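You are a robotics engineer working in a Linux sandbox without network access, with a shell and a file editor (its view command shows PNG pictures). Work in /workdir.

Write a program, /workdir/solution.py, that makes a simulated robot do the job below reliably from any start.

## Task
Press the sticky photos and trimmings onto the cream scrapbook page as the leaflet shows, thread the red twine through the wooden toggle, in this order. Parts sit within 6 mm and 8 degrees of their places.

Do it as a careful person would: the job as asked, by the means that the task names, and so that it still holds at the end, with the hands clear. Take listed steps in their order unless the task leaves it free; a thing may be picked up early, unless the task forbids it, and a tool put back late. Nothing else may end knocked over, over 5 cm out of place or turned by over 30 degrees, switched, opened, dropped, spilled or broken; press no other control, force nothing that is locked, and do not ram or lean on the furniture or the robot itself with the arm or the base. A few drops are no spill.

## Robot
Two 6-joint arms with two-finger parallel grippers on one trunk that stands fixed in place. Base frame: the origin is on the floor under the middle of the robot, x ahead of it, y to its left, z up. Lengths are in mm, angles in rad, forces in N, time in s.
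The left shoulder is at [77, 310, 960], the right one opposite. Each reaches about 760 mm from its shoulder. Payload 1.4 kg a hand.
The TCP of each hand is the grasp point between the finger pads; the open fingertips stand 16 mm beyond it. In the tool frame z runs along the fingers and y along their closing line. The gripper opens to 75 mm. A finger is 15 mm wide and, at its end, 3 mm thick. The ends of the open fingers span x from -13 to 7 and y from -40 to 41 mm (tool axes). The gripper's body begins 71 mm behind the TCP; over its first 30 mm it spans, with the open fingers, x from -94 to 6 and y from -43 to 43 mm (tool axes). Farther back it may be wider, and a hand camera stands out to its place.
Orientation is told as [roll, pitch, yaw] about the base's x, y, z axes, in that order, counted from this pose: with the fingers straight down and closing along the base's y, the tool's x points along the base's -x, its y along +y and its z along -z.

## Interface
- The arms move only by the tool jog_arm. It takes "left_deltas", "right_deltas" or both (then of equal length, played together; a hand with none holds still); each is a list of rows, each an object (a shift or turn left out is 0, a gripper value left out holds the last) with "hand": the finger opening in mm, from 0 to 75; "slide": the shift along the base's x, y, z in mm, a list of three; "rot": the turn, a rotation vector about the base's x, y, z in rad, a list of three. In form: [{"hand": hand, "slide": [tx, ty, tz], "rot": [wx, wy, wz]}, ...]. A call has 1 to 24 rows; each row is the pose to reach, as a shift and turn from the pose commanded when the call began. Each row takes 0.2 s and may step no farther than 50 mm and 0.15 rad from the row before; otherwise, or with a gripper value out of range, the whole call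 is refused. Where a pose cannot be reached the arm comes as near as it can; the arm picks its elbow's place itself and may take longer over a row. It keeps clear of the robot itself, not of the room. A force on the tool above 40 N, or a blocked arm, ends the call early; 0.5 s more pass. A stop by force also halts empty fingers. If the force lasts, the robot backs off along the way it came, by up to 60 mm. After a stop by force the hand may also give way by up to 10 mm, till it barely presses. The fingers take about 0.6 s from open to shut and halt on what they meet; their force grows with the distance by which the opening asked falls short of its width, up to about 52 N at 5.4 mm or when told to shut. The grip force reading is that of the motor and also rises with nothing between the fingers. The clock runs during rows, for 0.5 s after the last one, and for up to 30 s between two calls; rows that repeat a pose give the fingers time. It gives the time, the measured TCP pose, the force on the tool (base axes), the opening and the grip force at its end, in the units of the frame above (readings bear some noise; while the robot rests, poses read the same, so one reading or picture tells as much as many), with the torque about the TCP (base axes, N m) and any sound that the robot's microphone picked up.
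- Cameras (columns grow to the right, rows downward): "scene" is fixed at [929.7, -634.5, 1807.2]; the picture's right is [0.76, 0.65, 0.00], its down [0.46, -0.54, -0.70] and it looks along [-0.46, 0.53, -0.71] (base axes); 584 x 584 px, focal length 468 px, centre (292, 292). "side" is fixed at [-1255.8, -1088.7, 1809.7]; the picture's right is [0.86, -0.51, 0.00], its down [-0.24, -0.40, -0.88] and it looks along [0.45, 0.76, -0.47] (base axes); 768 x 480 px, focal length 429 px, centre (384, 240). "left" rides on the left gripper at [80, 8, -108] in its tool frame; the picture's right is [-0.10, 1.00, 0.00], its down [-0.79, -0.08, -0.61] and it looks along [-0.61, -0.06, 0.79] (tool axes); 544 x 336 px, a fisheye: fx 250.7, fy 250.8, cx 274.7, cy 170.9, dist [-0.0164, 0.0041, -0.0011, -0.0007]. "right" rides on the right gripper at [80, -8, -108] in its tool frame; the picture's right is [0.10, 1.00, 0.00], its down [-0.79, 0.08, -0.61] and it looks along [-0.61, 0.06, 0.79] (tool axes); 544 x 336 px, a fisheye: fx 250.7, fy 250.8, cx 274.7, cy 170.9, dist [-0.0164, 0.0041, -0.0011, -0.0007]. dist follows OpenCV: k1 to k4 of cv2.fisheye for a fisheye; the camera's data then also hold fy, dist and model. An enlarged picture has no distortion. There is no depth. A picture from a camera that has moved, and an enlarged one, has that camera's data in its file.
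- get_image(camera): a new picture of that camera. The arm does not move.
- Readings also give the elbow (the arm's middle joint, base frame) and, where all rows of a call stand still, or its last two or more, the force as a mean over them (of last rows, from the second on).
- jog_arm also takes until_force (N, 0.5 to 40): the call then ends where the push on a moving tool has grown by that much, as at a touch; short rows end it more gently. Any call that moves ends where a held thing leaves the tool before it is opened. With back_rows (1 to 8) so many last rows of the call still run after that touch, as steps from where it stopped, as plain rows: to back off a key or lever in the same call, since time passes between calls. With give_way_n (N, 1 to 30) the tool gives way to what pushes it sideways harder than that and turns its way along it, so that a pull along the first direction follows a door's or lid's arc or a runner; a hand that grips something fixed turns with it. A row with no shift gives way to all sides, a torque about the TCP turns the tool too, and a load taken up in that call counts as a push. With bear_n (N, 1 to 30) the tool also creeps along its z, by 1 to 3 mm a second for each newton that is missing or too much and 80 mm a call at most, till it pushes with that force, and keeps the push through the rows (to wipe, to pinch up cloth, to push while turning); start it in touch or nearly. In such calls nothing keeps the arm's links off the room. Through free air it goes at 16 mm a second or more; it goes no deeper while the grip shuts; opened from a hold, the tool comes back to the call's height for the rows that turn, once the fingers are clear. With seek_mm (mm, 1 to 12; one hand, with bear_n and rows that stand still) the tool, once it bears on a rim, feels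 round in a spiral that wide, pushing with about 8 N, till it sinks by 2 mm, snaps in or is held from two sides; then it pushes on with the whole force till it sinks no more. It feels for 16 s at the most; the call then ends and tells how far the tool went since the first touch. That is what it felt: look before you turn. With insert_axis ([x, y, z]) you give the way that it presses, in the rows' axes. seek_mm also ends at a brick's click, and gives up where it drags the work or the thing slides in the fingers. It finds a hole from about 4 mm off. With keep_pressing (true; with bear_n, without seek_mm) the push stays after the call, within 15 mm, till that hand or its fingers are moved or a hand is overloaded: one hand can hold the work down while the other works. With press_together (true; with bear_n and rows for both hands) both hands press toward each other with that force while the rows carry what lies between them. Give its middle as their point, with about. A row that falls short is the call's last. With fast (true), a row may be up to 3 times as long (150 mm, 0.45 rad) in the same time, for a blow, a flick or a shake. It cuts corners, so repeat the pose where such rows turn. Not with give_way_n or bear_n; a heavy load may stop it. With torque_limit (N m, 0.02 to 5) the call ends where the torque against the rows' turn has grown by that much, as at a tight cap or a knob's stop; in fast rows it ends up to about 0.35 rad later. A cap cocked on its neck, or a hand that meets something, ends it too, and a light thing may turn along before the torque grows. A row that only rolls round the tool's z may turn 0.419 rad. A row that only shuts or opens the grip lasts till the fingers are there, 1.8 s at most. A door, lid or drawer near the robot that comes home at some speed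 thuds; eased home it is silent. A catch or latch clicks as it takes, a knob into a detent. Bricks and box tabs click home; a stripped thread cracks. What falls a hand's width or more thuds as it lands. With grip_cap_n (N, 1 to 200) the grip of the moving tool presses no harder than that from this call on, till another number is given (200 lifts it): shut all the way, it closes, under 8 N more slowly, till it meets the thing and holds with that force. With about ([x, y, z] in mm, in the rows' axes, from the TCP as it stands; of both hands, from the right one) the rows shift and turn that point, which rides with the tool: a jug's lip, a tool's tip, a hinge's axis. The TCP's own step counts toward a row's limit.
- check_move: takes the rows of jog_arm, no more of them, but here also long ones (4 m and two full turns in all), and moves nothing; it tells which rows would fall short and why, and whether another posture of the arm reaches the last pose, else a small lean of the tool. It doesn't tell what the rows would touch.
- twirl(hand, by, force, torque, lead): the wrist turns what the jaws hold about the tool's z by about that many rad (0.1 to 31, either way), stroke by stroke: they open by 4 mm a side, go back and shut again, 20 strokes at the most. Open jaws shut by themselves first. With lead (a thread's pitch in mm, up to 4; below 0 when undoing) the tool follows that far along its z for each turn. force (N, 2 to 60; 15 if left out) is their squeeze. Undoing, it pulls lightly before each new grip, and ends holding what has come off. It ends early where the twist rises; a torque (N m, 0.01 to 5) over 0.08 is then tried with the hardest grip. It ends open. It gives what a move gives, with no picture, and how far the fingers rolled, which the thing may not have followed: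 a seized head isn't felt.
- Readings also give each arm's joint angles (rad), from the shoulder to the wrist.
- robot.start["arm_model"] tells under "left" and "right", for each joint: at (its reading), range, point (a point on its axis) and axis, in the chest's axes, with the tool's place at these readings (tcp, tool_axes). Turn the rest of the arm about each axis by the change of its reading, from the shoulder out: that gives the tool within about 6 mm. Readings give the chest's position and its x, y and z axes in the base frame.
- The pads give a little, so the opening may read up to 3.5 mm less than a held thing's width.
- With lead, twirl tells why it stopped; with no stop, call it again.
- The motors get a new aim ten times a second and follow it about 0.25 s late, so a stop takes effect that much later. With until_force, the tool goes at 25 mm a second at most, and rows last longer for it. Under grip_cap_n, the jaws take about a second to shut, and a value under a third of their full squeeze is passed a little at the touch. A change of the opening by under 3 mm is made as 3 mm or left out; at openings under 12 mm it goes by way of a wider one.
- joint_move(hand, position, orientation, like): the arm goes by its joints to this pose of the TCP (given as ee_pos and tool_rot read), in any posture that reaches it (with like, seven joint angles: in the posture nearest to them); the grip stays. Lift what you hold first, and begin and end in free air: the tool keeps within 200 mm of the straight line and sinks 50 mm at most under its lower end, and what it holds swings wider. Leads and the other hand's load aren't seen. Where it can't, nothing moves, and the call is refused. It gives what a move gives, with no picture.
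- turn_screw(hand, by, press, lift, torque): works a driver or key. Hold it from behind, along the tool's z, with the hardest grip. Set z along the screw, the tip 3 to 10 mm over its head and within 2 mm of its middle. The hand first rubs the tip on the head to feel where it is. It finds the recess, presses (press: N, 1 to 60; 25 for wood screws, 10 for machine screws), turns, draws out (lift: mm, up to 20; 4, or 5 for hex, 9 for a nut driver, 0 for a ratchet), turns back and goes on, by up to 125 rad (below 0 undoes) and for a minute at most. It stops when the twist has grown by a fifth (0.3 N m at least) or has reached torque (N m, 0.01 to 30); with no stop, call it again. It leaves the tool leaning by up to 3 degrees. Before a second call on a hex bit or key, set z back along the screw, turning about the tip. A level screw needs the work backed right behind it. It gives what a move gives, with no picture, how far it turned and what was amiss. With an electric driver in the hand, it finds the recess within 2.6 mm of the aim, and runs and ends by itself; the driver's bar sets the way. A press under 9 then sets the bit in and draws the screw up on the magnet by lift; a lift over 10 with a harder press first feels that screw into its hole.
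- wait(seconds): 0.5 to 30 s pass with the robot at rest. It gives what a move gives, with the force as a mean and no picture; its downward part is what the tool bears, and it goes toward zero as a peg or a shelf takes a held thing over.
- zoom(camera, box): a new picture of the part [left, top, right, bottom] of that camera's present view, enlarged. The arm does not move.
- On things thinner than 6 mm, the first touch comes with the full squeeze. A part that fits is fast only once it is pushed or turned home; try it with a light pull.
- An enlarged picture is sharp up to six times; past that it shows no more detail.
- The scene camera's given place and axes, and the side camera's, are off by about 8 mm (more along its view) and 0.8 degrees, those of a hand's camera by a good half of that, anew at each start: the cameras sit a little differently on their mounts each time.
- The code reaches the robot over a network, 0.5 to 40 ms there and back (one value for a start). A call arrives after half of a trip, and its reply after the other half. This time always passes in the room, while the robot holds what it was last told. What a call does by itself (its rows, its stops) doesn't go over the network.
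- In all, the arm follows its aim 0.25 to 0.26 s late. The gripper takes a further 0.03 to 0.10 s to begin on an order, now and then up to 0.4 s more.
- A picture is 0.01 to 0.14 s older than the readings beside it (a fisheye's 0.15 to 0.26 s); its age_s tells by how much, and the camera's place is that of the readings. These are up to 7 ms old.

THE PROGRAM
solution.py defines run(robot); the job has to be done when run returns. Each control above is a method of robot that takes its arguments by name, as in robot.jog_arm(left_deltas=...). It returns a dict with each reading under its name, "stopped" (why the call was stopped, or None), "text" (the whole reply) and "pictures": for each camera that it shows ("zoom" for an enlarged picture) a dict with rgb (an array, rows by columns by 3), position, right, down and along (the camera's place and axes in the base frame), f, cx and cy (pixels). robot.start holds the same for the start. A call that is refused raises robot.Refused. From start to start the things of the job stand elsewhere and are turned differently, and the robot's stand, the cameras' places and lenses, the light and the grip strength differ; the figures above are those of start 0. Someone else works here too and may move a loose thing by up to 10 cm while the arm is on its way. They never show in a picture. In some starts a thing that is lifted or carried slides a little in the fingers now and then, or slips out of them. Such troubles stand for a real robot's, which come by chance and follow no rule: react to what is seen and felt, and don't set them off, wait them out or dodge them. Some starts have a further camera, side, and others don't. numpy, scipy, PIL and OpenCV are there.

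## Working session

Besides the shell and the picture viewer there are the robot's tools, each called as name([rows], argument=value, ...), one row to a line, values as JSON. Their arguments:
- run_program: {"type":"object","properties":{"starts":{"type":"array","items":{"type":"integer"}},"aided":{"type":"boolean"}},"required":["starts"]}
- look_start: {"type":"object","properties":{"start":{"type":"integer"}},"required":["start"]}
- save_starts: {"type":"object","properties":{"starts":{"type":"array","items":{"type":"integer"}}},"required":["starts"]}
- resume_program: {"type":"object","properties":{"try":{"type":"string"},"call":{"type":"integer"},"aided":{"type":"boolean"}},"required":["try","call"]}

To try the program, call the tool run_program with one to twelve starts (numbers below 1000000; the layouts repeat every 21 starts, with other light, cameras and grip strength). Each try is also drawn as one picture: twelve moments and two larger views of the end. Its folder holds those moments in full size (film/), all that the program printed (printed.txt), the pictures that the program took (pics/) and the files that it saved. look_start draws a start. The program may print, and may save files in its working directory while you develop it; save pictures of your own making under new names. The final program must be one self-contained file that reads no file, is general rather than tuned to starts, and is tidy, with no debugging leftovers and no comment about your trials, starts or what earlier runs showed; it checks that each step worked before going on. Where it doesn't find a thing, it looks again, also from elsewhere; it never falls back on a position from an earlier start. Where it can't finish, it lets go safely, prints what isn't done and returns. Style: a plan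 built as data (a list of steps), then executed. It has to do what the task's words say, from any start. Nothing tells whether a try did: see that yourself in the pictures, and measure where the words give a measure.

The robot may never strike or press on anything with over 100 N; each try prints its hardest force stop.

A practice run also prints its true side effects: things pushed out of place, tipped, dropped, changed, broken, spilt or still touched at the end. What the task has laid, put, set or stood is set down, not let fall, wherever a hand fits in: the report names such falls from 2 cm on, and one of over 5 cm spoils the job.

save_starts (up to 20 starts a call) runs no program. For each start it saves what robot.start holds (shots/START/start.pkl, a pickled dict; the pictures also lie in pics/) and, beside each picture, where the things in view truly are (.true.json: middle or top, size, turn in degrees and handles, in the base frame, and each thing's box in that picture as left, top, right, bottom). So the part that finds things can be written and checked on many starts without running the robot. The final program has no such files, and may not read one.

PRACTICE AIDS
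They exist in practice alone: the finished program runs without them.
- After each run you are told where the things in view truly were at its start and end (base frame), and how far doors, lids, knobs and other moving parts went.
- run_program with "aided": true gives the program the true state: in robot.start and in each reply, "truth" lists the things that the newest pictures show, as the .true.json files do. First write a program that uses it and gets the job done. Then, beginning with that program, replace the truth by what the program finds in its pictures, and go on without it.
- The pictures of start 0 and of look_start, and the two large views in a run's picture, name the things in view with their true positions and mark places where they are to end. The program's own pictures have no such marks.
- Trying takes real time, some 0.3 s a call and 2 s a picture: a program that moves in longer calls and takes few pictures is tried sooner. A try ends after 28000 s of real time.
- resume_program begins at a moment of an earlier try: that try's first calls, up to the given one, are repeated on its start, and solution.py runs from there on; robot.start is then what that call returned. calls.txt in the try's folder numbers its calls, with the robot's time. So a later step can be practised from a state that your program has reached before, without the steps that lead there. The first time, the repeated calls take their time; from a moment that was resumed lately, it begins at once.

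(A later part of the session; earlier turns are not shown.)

```bash
cd /workdir && cat src/a_geom.py src/b_kit.py src/c_view.py
```

```text
"""Builds the seaside scrapbook page and threads the twine through its toggle.

Lengths are in mm. Unless said otherwise, poses are 4 x 4 matrices in the board frame: its origin is
on the mat under the middle of the page, x toward the page's top, y to its left, z up. The printed
lines of the page and the mat tell a hand's camera where it is in that frame.
"""
from collections import Counter
from contextlib import suppress
from dataclasses import dataclass
from itertools import islice, product
from operator import itemgetter
from typing import Callable

import cv2
import numpy as np
from numpy.linalg import inv, norm
from scipy.signal import savgol_filter
from scipy.spatial.transform import Rotation


class Failed(Exception):
    """A step did not work."""


# ---------------------------------------------------------------- geometry

UP = np.array([0.0, 0.0, 1.0])


def turn(vector):
    return cv2.Rodrigues(np.asarray(vector, float))[0]


def frame(rotation=np.eye(3), point=(0, 0, 0)):
    pose = np.eye(4)
    pose[:3, :3], pose[:3, 3] = rotation, point
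    return pose


def attitude(yaw=0.0, pitch=0.0, roll=0.0):
    """Degrees; a positive pitch lifts the x axis, so that fingers reach forward."""
    yaw, pitch, roll = np.radians([yaw, pitch, roll])
    return turn([0, 0, yaw]) @ turn([0, -pitch, 0]) @ turn([roll, 0, 0])


def angles(pose):
    """The yaw, pitch and roll of a pose's attitude."""
    return Rotation.from_matrix(pose[:3, :3]).as_euler("ZYX", degrees=True) * [1, -1, 1]


def lying(x, y, z=0.0, yaw=0.0):
    return frame(attitude(yaw), (x, y, z))


def heading(pose):
    return np.degrees(np.arctan2(pose[1, 0], pose[0, 0]))


def slope(pose):
    return np.degrees(np.arccos(np.clip(pose[2, 2], -1, 1)))


def wrap(angle, period=360.0):
    return (angle + period / 2) % period - period / 2


def apply(pose, points):
    return np.asarray(points, float) @ pose[:3, :3].T + pose[:3, 3]


def shifted(pose, shift):
    return frame(pose[:3, :3], pose[:3, 3] + shift)


def at_level(pose, z):
    return shifted(pose, (z - pose[2, 3]) * UP)


def nudged(pose, change):
    return frame(turn(change[3:]) @ pose[:3, :3], pose[:3, 3] + change[:3])


def gap(to, since):
    """The shift and the turn (a rotation vector) that take one pose to another."""
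    rotation = Rotation.from_matrix(to[:3, :3] @ since[:3, :3].T)
    return np.r_[to[:3, 3] - since[:3, 3], rotation.as_rotvec()]


def unit(vectors):
    return vectors / np.maximum(norm(vectors, axis=-1, keepdims=True), 1e-9)


def angle_about(axis, since, to):
    return np.arctan2(axis @ np.cross(since, to), since @ to - (axis @ since) * (axis @ to))


def at_height(points, z):
    return np.c_[points, np.full(len(points), float(z))]


def rectangle(half_x, half_y):
    return np.array([(1, 1), (1, -1), (-1, -1), (-1, 1)]) * [float(half_x), half_y]


def circle(radius, corners=24):
    angle = -np.arange(corners) * 2 * np.pi / corners
    return radius * np.c_[np.cos(angle), np.sin(angle)]


def along(outline, step):
    """Evenly spread points on a clockwise polygon, and the outward normals there."""
    points, normals = [], []
    for a, b in zip(outline, np.roll(outline, -1, 0)):
        count = max(1, int(norm(b - a) / step))
        points.append(a + (np.arange(count)[:, None] + 0.5) / count * (b - a))
        normals.append(np.tile(unit(b - a)[::-1] * [-1, 1], (count, 1)))
    return np.vstack(points), np.vstack(normals)


# ---------------------------------------------------------------- the kit and its leaflet

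PAGE_Z, TABLE_Z, REST_Z = 2.0, -14.0, 8.0    # tops of the page, the table and the parts' blocks
PAGE_HALF, MAT_HALF = (138.7, 142.4), (163.0, 418.0)
MAT_COLOUR = np.array([-0.04, 0.12])
PAD = 4.0                                    # thickness of the sticky pad under each part
HOLE = np.array([0.0, 0.0, 12.0])            # the middle of the toggle's hole, which runs along its x


@dataclass(frozen=True, eq=False)
class Part:
    name: str
    outline: np.ndarray    # seen from above
    colour: tuple          # of its rim: log(red / green) and log(blue / green), the page being (0, 0)
    period: float          # the turn after which its outline looks the same
    place: tuple           # x, y, z and yaw of its underside, as the leaflet shows
    holds: tuple           # x, y, yaw and width of each way to pinch it, the best first
    height: float = 7.0
    pinch: float = 1.0     # how far above its underside the fingers end
    profile: tuple = ()    # seen along x, if it stands upright
    stitched: bool = False    # round, so that only its cross stitch shows how it is turned

    @property
    def target(self):
        return lying(*self.place)

    @property
    def turn_doubt(self):
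        """How many degrees a fit to its outline may turn it."""
        return 0.1 if self.stitched else 8.0

    def sits(self, pose, limits):
        """Whether a pose is within so many mm and degrees of its place."""
        off = gap(pose, self.target)
        return norm(off[:3]) < limits[0] and np.degrees(norm(off[3:])) < limits[1]

    def body(self):
        """Its coloured body as a prism: the prism's frame in the part's, its outline and half its depth."""
        if self.profile:
            return frame(attitude(pitch=90), HOLE), np.array(self.profile, float), self.outline[0, 0]
        return lying(0, 0, (self.height + PAD) / 2), self.outline, (self.height - PAD) / 2

    def corners(self, pose, margin=0.0):
        outline = self.outline + margin * unit(self.outline)
        return apply(pose, np.vstack([at_height(outline, 0), at_height(outline, self.height)]))

    def block(self, pose):
        """The top of the block on which it waits at a pose, with a margin."""
        top = at_height(rectangle(*0.6 * self.outline.max(0) + 2.5), 0)
        return apply(lying(*pose[:2, 3], REST_Z, heading(pose)), top)


def heart_outline():
    t = -np.arange(28) * 2 * np.pi / 28
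    height = 2 + 13 * np.cos(t) - 5 * np.cos(2 * t) - 2 * np.cos(3 * t) - np.cos(4 * t)
    return 1.3 * np.c_[height, 16 * np.sin(t) ** 3]


def photo(name, colour, place):
    return Part(name, rectangle(41, 27), colour, 180, place, tuple((x, 0, 0, 54) for x in (0, -15, 15, -30, 30)))


def button(name, radius, colour, place):
    holds = tuple((0, 0, yaw, 2 * radius) for yaw in (0, 25, -25, 50, -50, 90, -90))
    return Part(name, circle(radius - 0.35), colour, 90, place, holds, 8, stitched=True)


LIGHTHOUSE = photo("lighthouse photo", (0.85, 0.05), (14, -92, PAGE_Z, -6))
PIER = photo("pier photo", (-0.55, 0.1), (22, 0, PAGE_Z, 0))
WHEEL = photo("big wheel photo", (0.28, -0.8), (14, 92, PAGE_Z, 6))
TICKET = Part("fair ticket",
              np.array([(14, 22), (14, -22), (9, -27), (-9, -27), (-14, -22), (-14, 22), (-9, 27), (9, 27.0)]),
              (0.6, -0.5), 180, (-62, -2, PAGE_Z, -8), ((0, 0, 0, 54), (0, 0, 90, 28), (0, 0, -90, 28)))
TAG = Part("journaling tag", np.array([(21, 38), (21, -26), (10.5, -38), (-10.5, -38), (-21, -26), (-21, 38)]),
           (0.2, -0.31), 360, (-84, -88, PAGE_Z, -8), ((0, 2, 90, 42), (0, 2, -90, 42)))
STAR = Part("yellow star", circle(1, 10) * np.tile([25, 14], 5)[:, None], (0.17, -0.75), 72, (106, -116, PAGE_Z, 0),
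            ((0.7, -2.3, 18, 45), (0.7, 2.3, -18, 45), (-1.9, 1.4, 54, 45), (-1.9, -1.4, -54, 45)))
HEART = Part("pink heart", heart_outline(), (0.4, 0.17), 360, (106, 116, PAGE_Z, 12),
             ((7, 0, 0, 41.6), (7.5, 0, 18, 40.6), (7.5, 0, -18, 40.6)))
BANNER = Part("title banner", np.array([(17, 78), (17, -78), (0, -70), (-17, -78), (-17, 78), (0, 70.0)]),
              (-0.34, 0.43), 180, (106, 0, PAGE_Z, 0),
              tuple((0, y, yaw, 34) for y in (0, -25, 25) for yaw in (90, -90)))
TOGGLE = Part("wooden toggle", rectangle(3.7, 20), (0.3, -0.13), 180, (-80, 88, PAGE_Z, 0), ((0, 0, 0, 40),), 20, 6,
              ((8, 10), (8, -10), (4.7, -20), (-4.7, -20), (-8, -10), (-8, 10), (-4.7, 20), (4.7, 20)))
BLUE = button("blue button", 12, (-0.42, 0.48), (-86.4, -104.8, PAGE_Z + 7, -4))
GREEN = button("green button", 14, (-0.44, -0.42), (-112, 0, PAGE_Z, 0))
PARTS = (LIGHTHOUSE, PIER, WHEEL, TICKET, TAG, STAR, HEART, BANNER, TOGGLE, BLUE, GREEN)
TOGGLE_PAD = rectangle(8, 13)
TWINE_RADIUS = 1.5

DARK_LINE, LIGHT_LINE, EDGE = range(3)


def printed_marks():
    """Rows of point, normal, kind and rank; the lower the rank, the harder a mark is to mistake."""
    rows = []

    def add(points, normals, z, kind, rank):
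        normals = np.broadcast_to(normals, points.shape)
        rows.append(np.c_[at_height(points, z), at_height(normals, 0), np.tile([kind, rank], (len(points), 1))])

    for part in PARTS:
        x, y, z, yaw = part.place
        if z == PAGE_Z:
            points, normals = along(TOGGLE_PAD if part is TOGGLE else part.outline, 4)
            spin = attitude(yaw)[:2, :2].T
            add((points + 1.2 * normals) @ spin + (x, y), normals @ spin, PAGE_Z, DARK_LINE, 1)
    points, normals = along(rectangle(*PAGE_HALF), 5)
    add(points, -normals, PAGE_Z, EDGE, 0)
    points, normals = along(rectangle(*MAT_HALF), 8)
    beside = np.abs(points[:, 1]) > 165
    add(points[beside], normals[beside], 0, EDGE, 0)
    for side in (1, -1):
        for x in range(-150, 151, 10):
            add(np.array([(x, side * y) for y in range(165, 400, 10)]), (1, 0), 0, LIGHT_LINE, 1 + bool(x % 50))
        for y in range(170, 401, 10):
            add(np.array([(x, side * y) for x in range(-145, 150, 10)]), (0, 1), 0, LIGHT_LINE, 1 + bool(y % 50))
    return np.vstack(rows)


MARKS = printed_marks()


# ---------------------------------------------------------------- pictures

def sample(image, pixels):
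    flat = pixels.reshape(len(pixels), -1, 2).astype(np.float32)
    values = cv2.remap(image, flat, None, cv2.INTER_LINEAR, borderMode=cv2.BORDER_REPLICATE)
    return values.reshape(pixels.shape[:-1] + image.shape[2:])


def chroma(rgb):
    logs = np.log(rgb + 8.0)
    return logs[..., ::2] - logs[..., 1:2]


class View:
    """A picture with its lens, and the camera's pose in the board frame once that is known."""

    def __init__(self, picture):
        self.lens, self.rgb = picture, picture["rgb"]
        self.fisheye = picture.get("model") == "fisheye"
        left, _, right = np.linalg.svd(np.array([picture["right"], picture["down"], picture["along"]]).T)
        self.told = frame(left @ right, picture["position"])
        self.pose = self.told
        self.hidden = np.zeros(self.rgb.shape[:2], np.uint8)
        self.smooth = cv2.GaussianBlur(self.rgb.astype(np.float32), (0, 0), 0.7)
        self.grey = np.log(self.smooth[..., 1] + 12)
        self.tint, self.located = np.zeros(2), False

    def pixels(self, points, pose=None):
        pose = self.pose if pose is None else pose
        ray, lens = (np.asarray(points, float) - pose[:3, 3]) @ pose[:3, :3], self.lens
        if self.fisheye:
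            radius = np.maximum(np.hypot(ray[..., 0], ray[..., 1]), 1e-9)
            angle = np.arctan2(radius, ray[..., 2])
            scale = angle * np.polyval([*lens["dist"][::-1], 1], angle ** 2) / radius
            scale = np.where(angle < 1.02, scale, 1e2)
        else:
            scale = 1 / np.maximum(ray[..., 2], 1e-2)
        focal = np.array([lens["f"], lens.get("fy", lens["f"])])
        return ray[..., :2] * scale[..., None] * focal + (lens["cx"], lens["cy"])

    def rays(self, pixels):
        """Directions, in the camera's axes, of pixels of a picture without distortion."""
        plane = (np.atleast_2d(pixels) - (self.lens["cx"], self.lens["cy"])) / self.lens["f"]
        return unit(at_height(plane, 1))

    def clear(self, pixels, margin=3):
        """Which pixels lie in the picture and are not hidden."""
        size = np.array(self.rgb.shape[1::-1])
        inside = ((pixels > margin) & (pixels < size - 1 - margin)).all(-1)
        index = np.clip(pixels, 0, size - 1).astype(int)
        return inside & (self.hidden[index[..., 1], index[..., 0]] == 0)

    def hide(self, points):
        corners = np.clip(self.pixels(points), -9000, 9000).astype(np.int32)
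        cv2.fillConvexPoly(self.hidden, cv2.convexHull(corners), 1)

    def box(self, points):
        """A square part of the picture around some points, for zoom."""
        pixels, size = self.pixels(points), np.array(self.rgb.shape[1::-1])
        half = np.clip(np.ptp(pixels, axis=0).max() / 2, 24, size.min() / 2 - 1)
        middle = np.clip((pixels.min(0) + pixels.max(0)) / 2, half, size - half)
        return [int(v) for v in (*(middle - half), *(middle + half))]

    def measure_tint(self):
        """Reads the colour cast off the mat and the page, if enough of them shows."""
        points = np.mgrid[-130:131:10, -405:406:10, 0:1].reshape(3, -1).T
        points = points[(np.abs(np.abs(points[:, 1]) - 150) > 15) & self.clear(self.pixels(points))]
        if len(points) > 200:
            rgb = sample(self.smooth, self.pixels(points))
            casts = (chroma(rgb) - np.outer(np.abs(points[:, 1]) > 150, MAT_COLOUR))[rgb.max(1) < 245]
            casts = casts[norm(casts - self.tint, axis=1) < 0.35]
            if len(casts) > 150:
                self.tint = np.median(casts, axis=0)

    def likeness(self, colour):
        """How much each pixel looks like a colour, from 0 to 1, in light or in shade."""
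        seen, hue = chroma(self.smooth) - self.tint, unit(np.array(colour))
        strength, off = seen @ hue / norm(colour), seen @ (hue[1], -hue[0])
        enough = np.clip(np.minimum((strength - 0.3) / 0.35, 3 - strength), 0, 1)
        return (enough * np.exp(-(off / (0.06 + 0.3 * strength.clip(0) * norm(colour))) ** 4)).astype(np.float32)

    def across(self, points, normals, pose=None):
        """Pixels of points on lines, with the lines' normals and tangents there, and pixels per mm."""
        pixels = self.pixels(points, pose)
        tangent = unit(self.pixels(points + 0.5 * normals[1], pose) - pixels)
        normal = tangent[:, ::-1] * [-1, 1]
        scale = 2 * ((self.pixels(points + 0.5 * normals[0], pose) - pixels) * normal).sum(1)
        return pixels, normal * np.sign(scale)[:, None], tangent, np.abs(scale)


def profiles(image, pixels, normal, tangent, offsets):
    """The image across lines, averaged over a short stretch along them."""
    grid = offsets[:, None, None] * normal[:, None, None] + np.arange(-3, 4, 1.5)[:, None] * tangent[:, None, None]
    return sample(image, pixels[:, None, None] + grid).mean(2)


def peak(strength, shape, offsets, reach):
    """For each row, the offset within reach of the greatest strength (refined on shape) and that strength."""
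    rows = np.arange(len(strength))
    best = 1 + np.where(np.abs(offsets) <= reach[:, None], strength, -1e9)[:, 1:-1].argmax(1)
    before, here, after = (shape[rows, best + k] for k in (-1, 0, 1))
    return offsets[best] + np.clip((before - after) / 2 / np.minimum(before - 2 * here + after, -1e-6), -1, 1), best


def fit_to_lines(project, pose, guess, firmness, found, normal, weight, reach):
    """Moves a pose till the points that it projects meet the lines found; a robust least squares fit."""
    steps = np.diag([0.1] * 3 + [0.001] * 3)
    for tolerance in np.geomspace(max(1, reach / 2), max(0.6, reach / 16), 6):
        pixels = project(pose)
        miss = ((found - pixels) * normal).sum(1)
        slopes = np.stack([((project(nudged(pose, s)) - pixels) * normal).sum(1) / s.sum() for s in steps], 1)
        slopes[np.abs(slopes).max(1) > 1e5] = 0
        trust = weight / (1 + (miss / tolerance) ** 2) ** 2 / (2 * tolerance) ** 2
        information = slopes.T @ (slopes * trust[:, None])
        pull = slopes.T @ (trust * miss) - firmness @ gap(pose, guess)
        pose = nudged(pose, np.linalg.solve(information + firmness, pull))
    return pose, information, miss


def fit_camera(view, pose, guess, spread, stages):
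    """Fits the camera's pose to the printed marks, stage by stage (rank of marks, search in pixels).

    Returns a score that falls if the fit has slipped by a square of the grid, the number of marks met,
    the pose, and what the picture tells of it (an information matrix).
    """
    score, met, information = 0.0, 0, np.zeros((6, 6))
    width = 2 if view.lens["f"] < 400 else 3
    for rank, reach in stages:
        marks = MARKS[MARKS[:, 7] <= rank]
        marks = marks[view.clear(view.pixels(marks[:, :3], pose), 4)]
        pixels, normal, tangent, scale = view.across(marks[:, :3], (marks[:, 3:6], np.cross(marks[:, 3:6], UP)), pose)
        sharp = (scale < 50) & (scale > np.array([0.12, 0.35, 0.7])[marks[:, 7].astype(int)])
        marks, pixels, normal, tangent, scale = (a[sharp] for a in (marks, pixels, normal, tangent, scale))
        if len(marks) < 8:
            continue
        offsets = np.arange(-reach - width - 1, reach + width + 2)
        grey = profiles(view.grey, pixels, normal, tangent, offsets)
        before, here, after = grey[:, :-2 * width], grey[:, width:-width], grey[:, 2 * width:]
        kind = marks[:, 6:7].astype(int)
        contrast = np.choose(kind, [np.minimum(before, after) - here, here - np.maximum(before, after),
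                                    (after - before) / 4])
        shape = np.choose(kind, [before + after - 2 * here, 2 * here - before - after, np.exp(after) - np.exp(before)])
        limit = np.where(marks[:, 7] == 2, np.minimum(reach, 4 * scale), reach)
        offset, best = peak(np.where(kind == EDGE, shape, contrast), shape, offsets[width:-width], limit)
        kind, contrast = kind[:, 0], contrast[np.arange(len(best)), best]
        seen = contrast > np.array([0.02, 0.04, 0.06])[kind]
        pose, information, miss = fit_to_lines(lambda p: view.pixels(marks[:, :3], p), pose, guess, inv(spread),
                                               pixels + offset[:, None] * normal, normal,
                                               seen * np.where(kind == EDGE, 0.5, 1), reach)
        good, grid = seen & (np.abs(miss) < 1.2), kind == LIGHT_LINE
        bold, fine = (contrast[grid & (marks[:, 7] == r) & (scale > 0.7)].clip(0, 0.6) for r in (1, 2))
        met = good.sum()
        score = good[~grid].sum() / ((~grid).sum() + 10) + 0.5 * good.mean()
        score += 3 * (bold.sum() - len(bold) * fine.sum() / max(len(fine), 1)) / (len(bold) + 30)
    return score, met, pose, information


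def top_view(view, image, plane, half, step):
    """An image laid onto a plane (rows along its x, columns along its y), what of it is in sight, and where."""
    x, y = (np.arange(-h, h + step, step) for h in np.broadcast_to(half, 2))
    grid = apply(plane, np.stack(np.broadcast_arrays(x[:, None], y[None], 0), -1))
    pixels = view.pixels(grid)
    return sample(image, pixels), view.clear(pixels), grid


def search_board(view):
    """The board's rough pose in the base frame, from a picture of a fixed camera, or None."""
    def features(rgb):
        rgb = np.log(cv2.GaussianBlur(rgb.astype(np.float32), (0, 0), 1) + 15)
        return np.dstack([rgb[..., 1], 1.5 * (rgb[..., 0] - rgb[..., 1])])

    step, best = 6.0, (0.6, None)
    ahead = np.arange(-35, 36) * step
    grid = np.stack(np.meshgrid(ahead[3:-3], ahead, indexing="ij"), -1)
    patterns = {}
    for yaw in range(-40, 41, 5):
        x, y = np.abs(grid @ attitude(yaw)[:2, :2]).transpose(2, 0, 1)
        layers = [(x < 139) & (y < 142), (x < 152) & (y < 152), x < 164]
        colours = [(205, 200, 190), (160, 65, 70), (52, 54, 64)]
        patterns[yaw] = features(np.select([m[..., None] for m in layers], colours, (180, 155, 120)))
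    for z in range(600, 901, 20):
        rgb, in_sight, grid = top_view(view, view.rgb, lying(520, 0, z), (480, 680), step)
        seen = features(np.where(in_sight[..., None], rgb, 120))
        for yaw, pattern in patterns.items():
            _, score, _, (column, row) = cv2.minMaxLoc(cv2.matchTemplate(seen, pattern, cv2.TM_CCOEFF_NORMED))
            if score > best[0]:
                x, y, _ = grid[row + pattern.shape[0] // 2, column + pattern.shape[1] // 2]
                best = score, lying(x, y, z, yaw)
    return best[1]


def fit_board(view, board):
    """Refines the board's pose in the base frame on a picture of a fixed camera; None if it does not fit."""
    view.pose = inv(board) @ view.told
    lever = np.eye(6)
    lever[:3, 3:] = np.cross(np.eye(3), view.pose[:3, 3]).T
    spread = lever @ np.diag(np.square([30, 30, 30, 0.02, 0.02, 0.1])) @ lever.T
    score, _, view.pose, _ = fit_camera(view, view.pose, view.pose, spread,
                                        ((0, 30), (0, 14), (0, 8), (1, 6), (1, 4), (2, 2)))
    board = view.told @ inv(view.pose)
    return lying(*board[:3, 3], heading(board)) if score > 0.6 else None


def fingertip_ray(view, pixel):
    """The direction, in the camera's axes, of a dark fingertip near a pixel, against the page; or None."""
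    size = int(view.lens["f"] / 60) * 2 + 1
    for box, level in (((-0.11, -0.11, 0.11, 0.22), 0.3), ((-0.05, -0.05, 0.05, 0.05), 0.5)):
        left, top, right, bottom = np.maximum(np.tile(pixel, 2) + view.lens["f"] * np.array(box), 0).astype(int)
        patch = view.rgb[top:bottom, left:right, 1].astype(np.float32)
        patch = cv2.resize(cv2.GaussianBlur(patch, (0, 0), 1), None, fx=4, fy=4)
        dark, light = np.percentile(patch, (2, 70))
        finger = cv2.morphologyEx((patch < dark + level * (light - dark)).astype(np.uint8), cv2.MORPH_OPEN,
                                  cv2.getStructuringElement(cv2.MORPH_ELLIPSE, (size, size)))
        count, labels, stats, _ = cv2.connectedComponentsWithStats(finger)
        if count < 2 or light < 1.8 * dark:
            return None
        finger = labels == 1 + stats[1:, cv2.CC_STAT_AREA].argmax()
        row = np.flatnonzero(finger.any(1))[0]
        column = np.flatnonzero(finger[min(row + size // 3, len(finger) - 1)]).mean()
        pixel = np.array([left + (column - 1.5) / 4, top + (row - 2) / 4])
    return view.rays(pixel)[0]
```

```bash
cd /workdir && cat src/d_parts.py src/d_twine.py src/f_plan.py
```

```text
# ---------------------------------------------------------------- finding parts

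def spread_of(shift, degrees):
    return np.diag(np.square(np.r_[np.broadcast_to(shift, 3), np.radians(np.broadcast_to(degrees, 3))]))


def floor_at(point):
    """The height of what carries a thing that lies at a point and not on a block."""
    if (np.abs(point[:2]) < PAGE_HALF).all():
        return PAGE_Z
    return 0.0 if (np.abs(point[:2]) < MAT_HALF).all() else TABLE_Z


def search_part(view, like, part, plane, half, yaws):
    """The best match for a part that rests on a plane: its score and its pose."""
    step, middle = 1.5, part.body()[0][2, 3]
    image, in_sight, grid = top_view(view, like, plane @ lying(0, 0, middle), half, step)
    image = cv2.GaussianBlur((2 * image - 1) * in_sight, (0, 0), 0.7)
    points, normals = along(part.outline, 1)
    bands = [(-1, 1), (-2.5, 1), (3 + part.height / 4, -1), (5 + part.height / 4, -1)]
    size, best = int(norm(points, axis=1).max() / step) + 9, (0.0, plane)
    for yaw in yaws:
        kernel = np.zeros((2 * size + 1, 2 * size + 1), np.float32)
        for offset, sign in bands:
            cells = np.rint((points + offset * normals) @ attitude(yaw)[:2, :2].T / step).astype(int) + size
            np.add.at(kernel, tuple(cells.T), sign / 4 / len(points))
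        _, score, _, (column, row) = cv2.minMaxLoc(cv2.filter2D(image, -1, kernel, borderType=cv2.BORDER_CONSTANT))
        if score > best[0]:
            best = score, frame(plane[:3, :3] @ attitude(yaw), grid[row, column] - middle * plane[:3, 2])
    return best


def silhouette(part, pose, eye):
    """Points on the edge of a part's body as seen from a place, and their normals and tangents; in its own frame."""
    prism, outline, half = part.body()
    points, normals = (at_height(a, 0) for a in along(outline, 2))
    eye = apply(inv(pose @ prism), eye)
    points[:, 2] = -half * np.sign(eye[2]) * np.sign(((eye - points) * normals).sum(1))
    return apply(prism, points), normals @ prism[:3, :3].T, np.cross(normals, UP) @ prism[:3, :3].T


def fit_part(view, like, part, guess, spread, reaches=(6, 3, 1.5, 1)):
    """Fits a part's pose to its edges in a picture; gives the pose and the share of its edge that shows there."""
    pose, share = guess, 0.0
    for reach in reaches:
        points, normals, tangents = silhouette(part, pose, view.pose[:3, 3])
        count, in_sight = len(points), view.clear(view.pixels(apply(pose, points)))
        if in_sight.sum() < 0.3 * count:
            return pose, 0.0
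        points, axes = points[in_sight], [a[in_sight] @ pose[:3, :3].T for a in (normals, tangents)]
        pixels, normal, tangent, scale = view.across(apply(pose, points), axes)
        scale = np.percentile(scale, 80)
        reach, width = max(2, int(reach * scale)), max(1, int(0.6 * scale))
        offsets = np.arange(-reach - width - 1, reach + width + 2)
        alike, rgb = (profiles(image, pixels, normal, tangent, offsets) for image in (like, view.smooth))
        drop = alike[:, :-2 * width] - alike[:, 2 * width:]
        change = norm(rgb[:, width - 1:-width - 1] - rgb[:, width + 1:len(offsets) - width + 1], axis=2)
        strength = drop * (0.5 + change / (change.max(1, keepdims=True) + 1))
        offset, best = peak(strength, change, offsets[width:-width], np.full(len(points), reach))
        seen = drop[np.arange(len(best)), best] > 0.2
        if seen.sum() < 8:
            return pose, 0.0
        points, found, normal = points[seen], (pixels + offset[:, None] * normal)[seen], normal[seen]
        pose, _, miss = fit_to_lines(lambda p: view.pixels(apply(p, points)), pose, guess, inv(spread),
                                     found, normal, 1.0, max(reach, 1.5 * scale))
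        share = (np.abs(miss) < 0.8 + 0.5 * scale).sum() / max(in_sight.sum(), 0.7 * count)
    return pose, share


def stitch_turn(view, part, pose):
    """By how many degrees a button's cross stitch is turned from where a pose has it; 0 if it does not show."""
    grey, _, _ = top_view(view, view.smooth.min(2), pose @ lying(0, 0, part.height - 0.5), 5.5, 0.25)
    x, y = np.mgrid[-14:15, -14:15]
    arms = -np.exp(4j * np.arctan2(y, x)) * (np.abs(np.hypot(x, y) - 10) < 4)
    dark, light = np.percentile(grey[8:-8, 8:-8], (20, 95))
    thread = grey > (dark + light) / 2
    best = max((arms[thread[row:row + 29, column:column + 29]].sum() for row, column in np.ndindex(17, 17)), key=abs)
    return np.degrees(np.angle(best)) / 4 if abs(best) > 70 and light > 1.6 * np.median(grey) else 0.0


def spot_part(view, part, middle, half, yaw):
    """Searches a picture for a part that lies about; gives how sure that is, and its pose turned nearest to a yaw."""
    like, best = view.likeness(part.colour), (0.0, None)
    turns = [0] if part.stitched else np.arange(-part.period / 2, part.period / 2, 6)
    for z in (REST_Z, PAGE_Z, TABLE_Z):
        score, pose = search_part(view, like, part, lying(*middle, z, yaw), half, turns)
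        if score > 0.3 and (z == TABLE_Z) == (floor_at(pose[:3, 3]) == TABLE_Z):
            pose, share = fit_part(view, like, part, pose, spread_of((5, 5, 3), (2, 2, part.turn_doubt)))
            if share > 0.5 and score + share > best[0] + 0.1:
                best = score + share, pose
    return best


def resting_pose(view, part, guess, supports):
    """A part's pose in an enlarged picture, flat on one of some heights unless askew; None if it does not show."""
    like = view.likeness(part.colour)
    pose, share = fit_part(view, like, part, guess, spread_of(8, (8, 8, part.turn_doubt)))
    z = min(supports, key=lambda z: abs(z + 0.7 - pose[2, 3]))
    sight = pose[:3, 3] - view.pose[:3, 3]
    flat = lying(*(pose[:3, 3] + sight * (z - pose[2, 3]) / sight[2]), heading(pose))
    flat, flat_share = fit_part(view, like, part, flat, spread_of((3, 3, 0.2), (0.2, 0.2, part.turn_doubt)), (2, 1))
    if max(share, flat_share) < 0.55:
        return None
    askew = slope(pose) > (8 if part.stitched else 3.5) and share > flat_share + 0.04
    if pose[2, 3] < min(supports) - 3 or not askew and flat_share > share / 2:
        pose = flat
    return pose @ lying(0, 0, 0, stitch_turn(view, part, pose)) if part.stitched else pose


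def held_pose(view, part, expected, closing):
    """The pose of a part in fingers that close along a line, from an enlarged picture; None if it does not show."""
    like = view.likeness(part.colour)
    _, slid = search_part(view, like, part, expected, 15, [0] if part.stitched else range(-12, 13, 4))
    slid = shifted(slid, closing * (closing @ gap(expected, slid)[:3]))
    spread = spread_of(2, (6, 6, part.turn_doubt))
    spread[:3, :3] -= 3 * np.outer(closing, closing)
    pose, share = max((fit_part(view, like, part, guess, spread) for guess in (expected, slid)), key=itemgetter(1))
    return pose if share > 0.4 else None


# ---------------------------------------------------------------- finding the twine

def redness(colour):
    """High for the twine's red, low for wood and for what is orange or yellow."""
    return colour[..., 0] + 1.5 * np.minimum(colour[..., 1], 0)


def follow_strand(red, start, angle):
    """Walks along a striped strand in a map with 2 cells per mm, from a cell in a direction, 2 mm a step."""
    ahead, sideways, path = np.arange(2.0, 19), np.linspace(-5, 5, 11), [np.array(start, float)]
    for _ in range(125):
        angles = angle + np.radians(np.arange(-24, 25, 4))
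        ways = np.c_[np.cos(angles), np.sin(angles)]
        ink = sample(red, (path[-1] + ahead[:, None] * ways[:, None])[..., ::-1]).mean(1)
        best = (ink * (1 - 0.5 * (angles - angle) ** 2)).argmax()
        if ink[best] < 0.1:
            break
        angle, way, side = angles[best], ways[best], ways[best][::-1] * [-1, 1]
        point = path[-1] + 4 * way
        stripe = point + sideways[:, None, None] * side + np.arange(-7, 8)[:, None] * way
        weight = sample(red, stripe[..., ::-1]).mean(1)
        path.append(point + side * (weight @ sideways) / max(weight.sum(), 1e-6))
    way = unit(path[-1] - path[max(0, len(path) - 4)]) if len(path) > 1 else np.array([np.cos(angle), np.sin(angle)])
    beyond = np.arange(-10.0, 14)
    stripe = path[-1] + beyond[:, None, None] * way + np.arange(-2, 3)[:, None] * way[::-1] * [-1, 1]
    last = beyond[sample(red, stripe[..., ::-1]).max(1) > 0.3].max(initial=-4)
    end = path[-1] + last * way
    return [point for point in path[:-5]] + [point for point in path[-5:] if (end - point) @ way > 2] + [end]


def strands(view, plane, half, count):
    """Red strands as they would lie on a plane, the longest first; each as points 1 mm apart."""
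    red, in_sight, grid = top_view(view, redness(chroma(view.smooth) - view.tint), plane, half, 0.5)
    red = cv2.GaussianBlur(red.clip(0).astype(np.float32), (0, 0), 1)
    red = cv2.morphologyEx(red, cv2.MORPH_TOPHAT, cv2.getStructuringElement(cv2.MORPH_ELLIPSE, (15, 15)))
    red = np.pad((np.clip((red - 0.1) / 0.25, 0, 1) * in_sight)[1:-1, 1:-1], 1)
    ridge = cv2.GaussianBlur(red, (0, 0), 4) - 2 * cv2.GaussianBlur(red, (0, 0), 16)
    found = []
    for _ in range(count):
        _, strength, _, (column, row) = cv2.minMaxLoc(ridge)
        if strength < 0.02:
            break
        angles = np.radians(np.arange(0, 180, 6))
        spokes = (row, column) + np.arange(-18, 19)[:, None] * np.c_[np.cos(angles), np.sin(angles)][:, None]
        angle = angles[sample(red, spokes[..., ::-1]).mean(1).argmax()]
        forth, back = (follow_strand(red, (row, column), angle + half_turn) for half_turn in (0, np.pi))
        path = np.array(forth[::-1] + back[1:])
        cv2.polylines(ridge, [np.vstack([path, (row, column)])[:, ::-1].astype(np.int32)], False, 0, 24)
        if len(path) > 3:
            found.append(resampled(grid[0, 0] + path / 2 @ plane[:3, :2].T))
    return sorted(found, key=len, reverse=True)


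def resampled(points):
    """A line through points, smoothed a little, as points 1 mm apart."""
    run = np.r_[0, np.cumsum(norm(np.diff(points, axis=0), axis=1))]
    even = np.linspace(0, run[-1], max(2, int(round(run[-1])) + 1))
    points = np.stack([np.interp(even, run, axis) for axis in points.T], 1)
    return savgol_filter(points, min(21, (len(points) - 1) | 1), 2, axis=0) if len(points) > 5 else points


def end_in_view(view, expected):
    """The twine from its tip inward, on the plane that faces the camera through an expected stretch of it."""
    way = unit(expected[-1] - expected[0])
    side = unit(np.cross(expected[0] - view.pose[:3, 3], way))
    plane = frame(np.c_[way, side, np.cross(way, side)], (expected[0] + expected[-1]) / 2)
    options = [line[::step] for line in strands(view, plane, (len(expected) / 2 + 25, 30), 4) for step in (1, -1)]
    options = [line for line in options if len(line) > 8 and unit(line[8] - line[0]) @ way > 0.6]
    return min(options, key=lambda line: norm(line[0] - expected[0]), default=None)


def twine_end(views, expected):
    """The twine from its tip inward, about as far as an expected stretch, from two pictures; None if not seen."""
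    lines = [end_in_view(view, expected) for view in views]
    if any(line is None for line in lines):
        return None
    eyes = [view.pose[:3, 3] for view in views]
    first, second = unit(lines[0][:len(expected)] - eyes[0]), unit(lines[1] - eyes[1])
    base, points = eyes[1] - eyes[0], []
    for index, ray in enumerate(first):
        off = second @ unit(np.cross(ray, base))
        match = np.abs(off[:2 * index + 8]).argmin()
        normal = np.cross(second[match], second[min(match + 2, len(second) - 1)] - second[max(match - 2, 0)])
        if abs(off[match]) * norm(lines[1][match] - eyes[1]) < 2.5:
            points.append(eyes[0] + ray * (base @ normal) / (ray @ normal))
    return resampled(np.array(points)) if len(points) > 8 else None
# ---------------------------------------------------------------- choosing how to take a part

PITCHES = (0, 5, 10, 15, 20, 25, 30, 35, 37.5)
# By how much the fingers open wider than a part, how much higher than usual they take it, and what that costs.
PINCHES = ((14, 0, 0), (14, 2.5, 40), (8, 0, 60), (8, 2.5, 80))


def finger_ends(opening):
    corners = (-END_HALF, 0), (END_HALF, 0), (END_HALF + 3, 3), (END_HALF + 6, 6)
    return np.array([(x, side * (opening / 2 + y), z) for x, z in corners for y in (0, 3) for side in (1, -1)])


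class Terrain:
    """The height of what lies about, from the corners of each thing."""
    CORNER = np.array([-400, -700])

    def __init__(self, things):
        self.heights = np.full((801, 1401), TABLE_Z, np.float32)
        self.add(at_height(rectangle(*MAT_HALF), 0))
        self.add(at_height(rectangle(*PAGE_HALF), PAGE_Z))
        for corners in sorted(things, key=lambda corners: corners[:, 2].max()):
            self.add(corners)

    def add(self, corners):
        hull = cv2.convexHull((corners[:, :2] - self.CORNER)[:, ::-1].astype(np.int32))
        cv2.fillConvexPoly(self.heights, hull, float(corners[:, 2].max()))

    def under(self, points):
        cells = np.clip(points[:, :2] - self.CORNER, 0, np.array(self.heights.shape) - 1).astype(int)
        return self.heights[tuple(cells.T)]

    def admits(self, hand, opening):
        """Whether a hand can be at a pose without its fingers or its camera meeting anything."""
        fingers, housing = apply(hand, finger_ends(opening)), apply(hand, CAMERA_HOUSING)
        return (fingers[:, 2] > self.under(fingers) - 1).all() and (housing[:, 2] > self.under(housing) + 7).all()

    def cleared(self, hand, opening, margin=0.0):
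        """A hand's pose, raised as far as its fingers need to be clear."""
        fingers = apply(hand, finger_ends(opening))
        return shifted(hand, max(0, margin + (self.under(fingers) - fingers[:, 2]).max()) * UP)

    def highest(self, part, pose, margin, to=None):
        """The highest thing under a part, or under its way to another pose."""
        outline = at_height(along(part.outline + margin * unit(part.outline), 5)[0], 0)
        change = gap(pose if to is None else to, pose)
        shares = np.linspace(0, 1, 2 + int(norm(change[:3]) / 10))
        return max(self.under(apply(nudged(pose, share * change), outline * scale)).max()
                   for share in shares for scale in (1, 0.5))


@dataclass
class Carry:
    """One way to take a part from where it lies to a target."""
    arm: Arm
    hand: np.ndarray      # the hand's pose in the part's frame
    width: float
    opening: float
    target: np.ndarray
    lean: float           # degrees by which the part's far edge is still up when its near edge touches down


def touchdown(part, target, tilt, hand, width):
    """The hand's pose when a part, tilted in a way, or else a finger first touches where the part is to lie."""
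    pose = target @ frame(tilt)
    low = apply(pose, np.vstack([at_height(part.outline, 0), apply(hand, finger_ends(width))]))[:, 2].min()
    return shifted(pose, (target[2, 3] - low) * UP) @ hand


def choose_carry(arms, terrain, part, pose, target, spare):
    """The most upright way in which one hand can take a part to a target with some reach to spare, or None."""
    options = [(cost + pitch + 3 * lean + (1 if part.stitched else 7) * rank, hold, pitch, lean, play, higher)
               for rank, hold in enumerate(part.holds) for play, higher, cost in PINCHES
               for pitch in PITCHES for lean in (range(0, 21, 5) if abs(hold[2]) == 90 else [0])]
    for _, (x, y, yaw, width), pitch, lean, play, higher in sorted(options):
        slant = np.sin(np.radians(pitch))
        hand = lying(x, y, part.pinch + higher, yaw) @ frame(attitude(pitch=pitch), (3 * slant, 0, END_HALF * slant))
        ends = pose @ hand, touchdown(part, target, attitude(pitch=lean), hand, width)
        if all(terrain.admits(end, width + play) for end in ends):
            for arm in arms:
                if all(arm.works_at(end, spare) for end in ends):
                    return Carry(arm, hand, width, width + play, target, lean)
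    return None


def free_spots(arms, terrain, part):
    """Poses at which the page has room for a part, those that both arms reach most easily first."""
    places = product((0, 45, -45), range(-115, 116, 15), range(-120, 121, 15))
    spots = [lying(x, y, PAGE_Z, yaw) for yaw, x, y in places]
    spots.sort(key=lambda spot: max(arm.distance(spot[:3, 3]) for arm in arms) + abs(heading(spot)))
    for spot in spots:
        if (np.abs(part.corners(spot)[:, :2]) < PAGE_HALF).all() and terrain.highest(part, spot, 8) == PAGE_Z:
            yield spot


def choose_route(arms, terrain, part, pose):
    """The next carry of a part: to its place if one hand can do that, else to a spot from which one can; or None."""
    for spare in (14, 7):
        direct = choose_carry(arms, terrain, part, pose, part.target, spare)
        if direct:
            return direct
        for spot in islice(free_spots(arms, terrain, part), 40):
            if choose_carry(arms, terrain, part, spot, part.target, spare):
                carry = choose_carry(arms, terrain, part, pose, spot, spare)
                if carry:
                    return carry
    return None


def choose_touch(arms, terrain, point):
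    """An arm and the most upright pose in which its shut fingertips touch a point."""
    for pitch in PITCHES:
        for swing in (0, 25, -25, 50, -50):
            for arm in arms:
                rotation = attitude(arm.bearing(point) + swing, pitch)
                hand = frame(rotation, point + rotation @ (END_HALF * min(1, pitch / 5), 0, 0))
                housing = apply(hand, CAMERA_HOUSING)
                if arm.works_at(hand, 16) and (housing[:, 2] > terrain.under(housing) + 10).all():
                    return arm, hand
    raise Failed("no hand reaches there")
```

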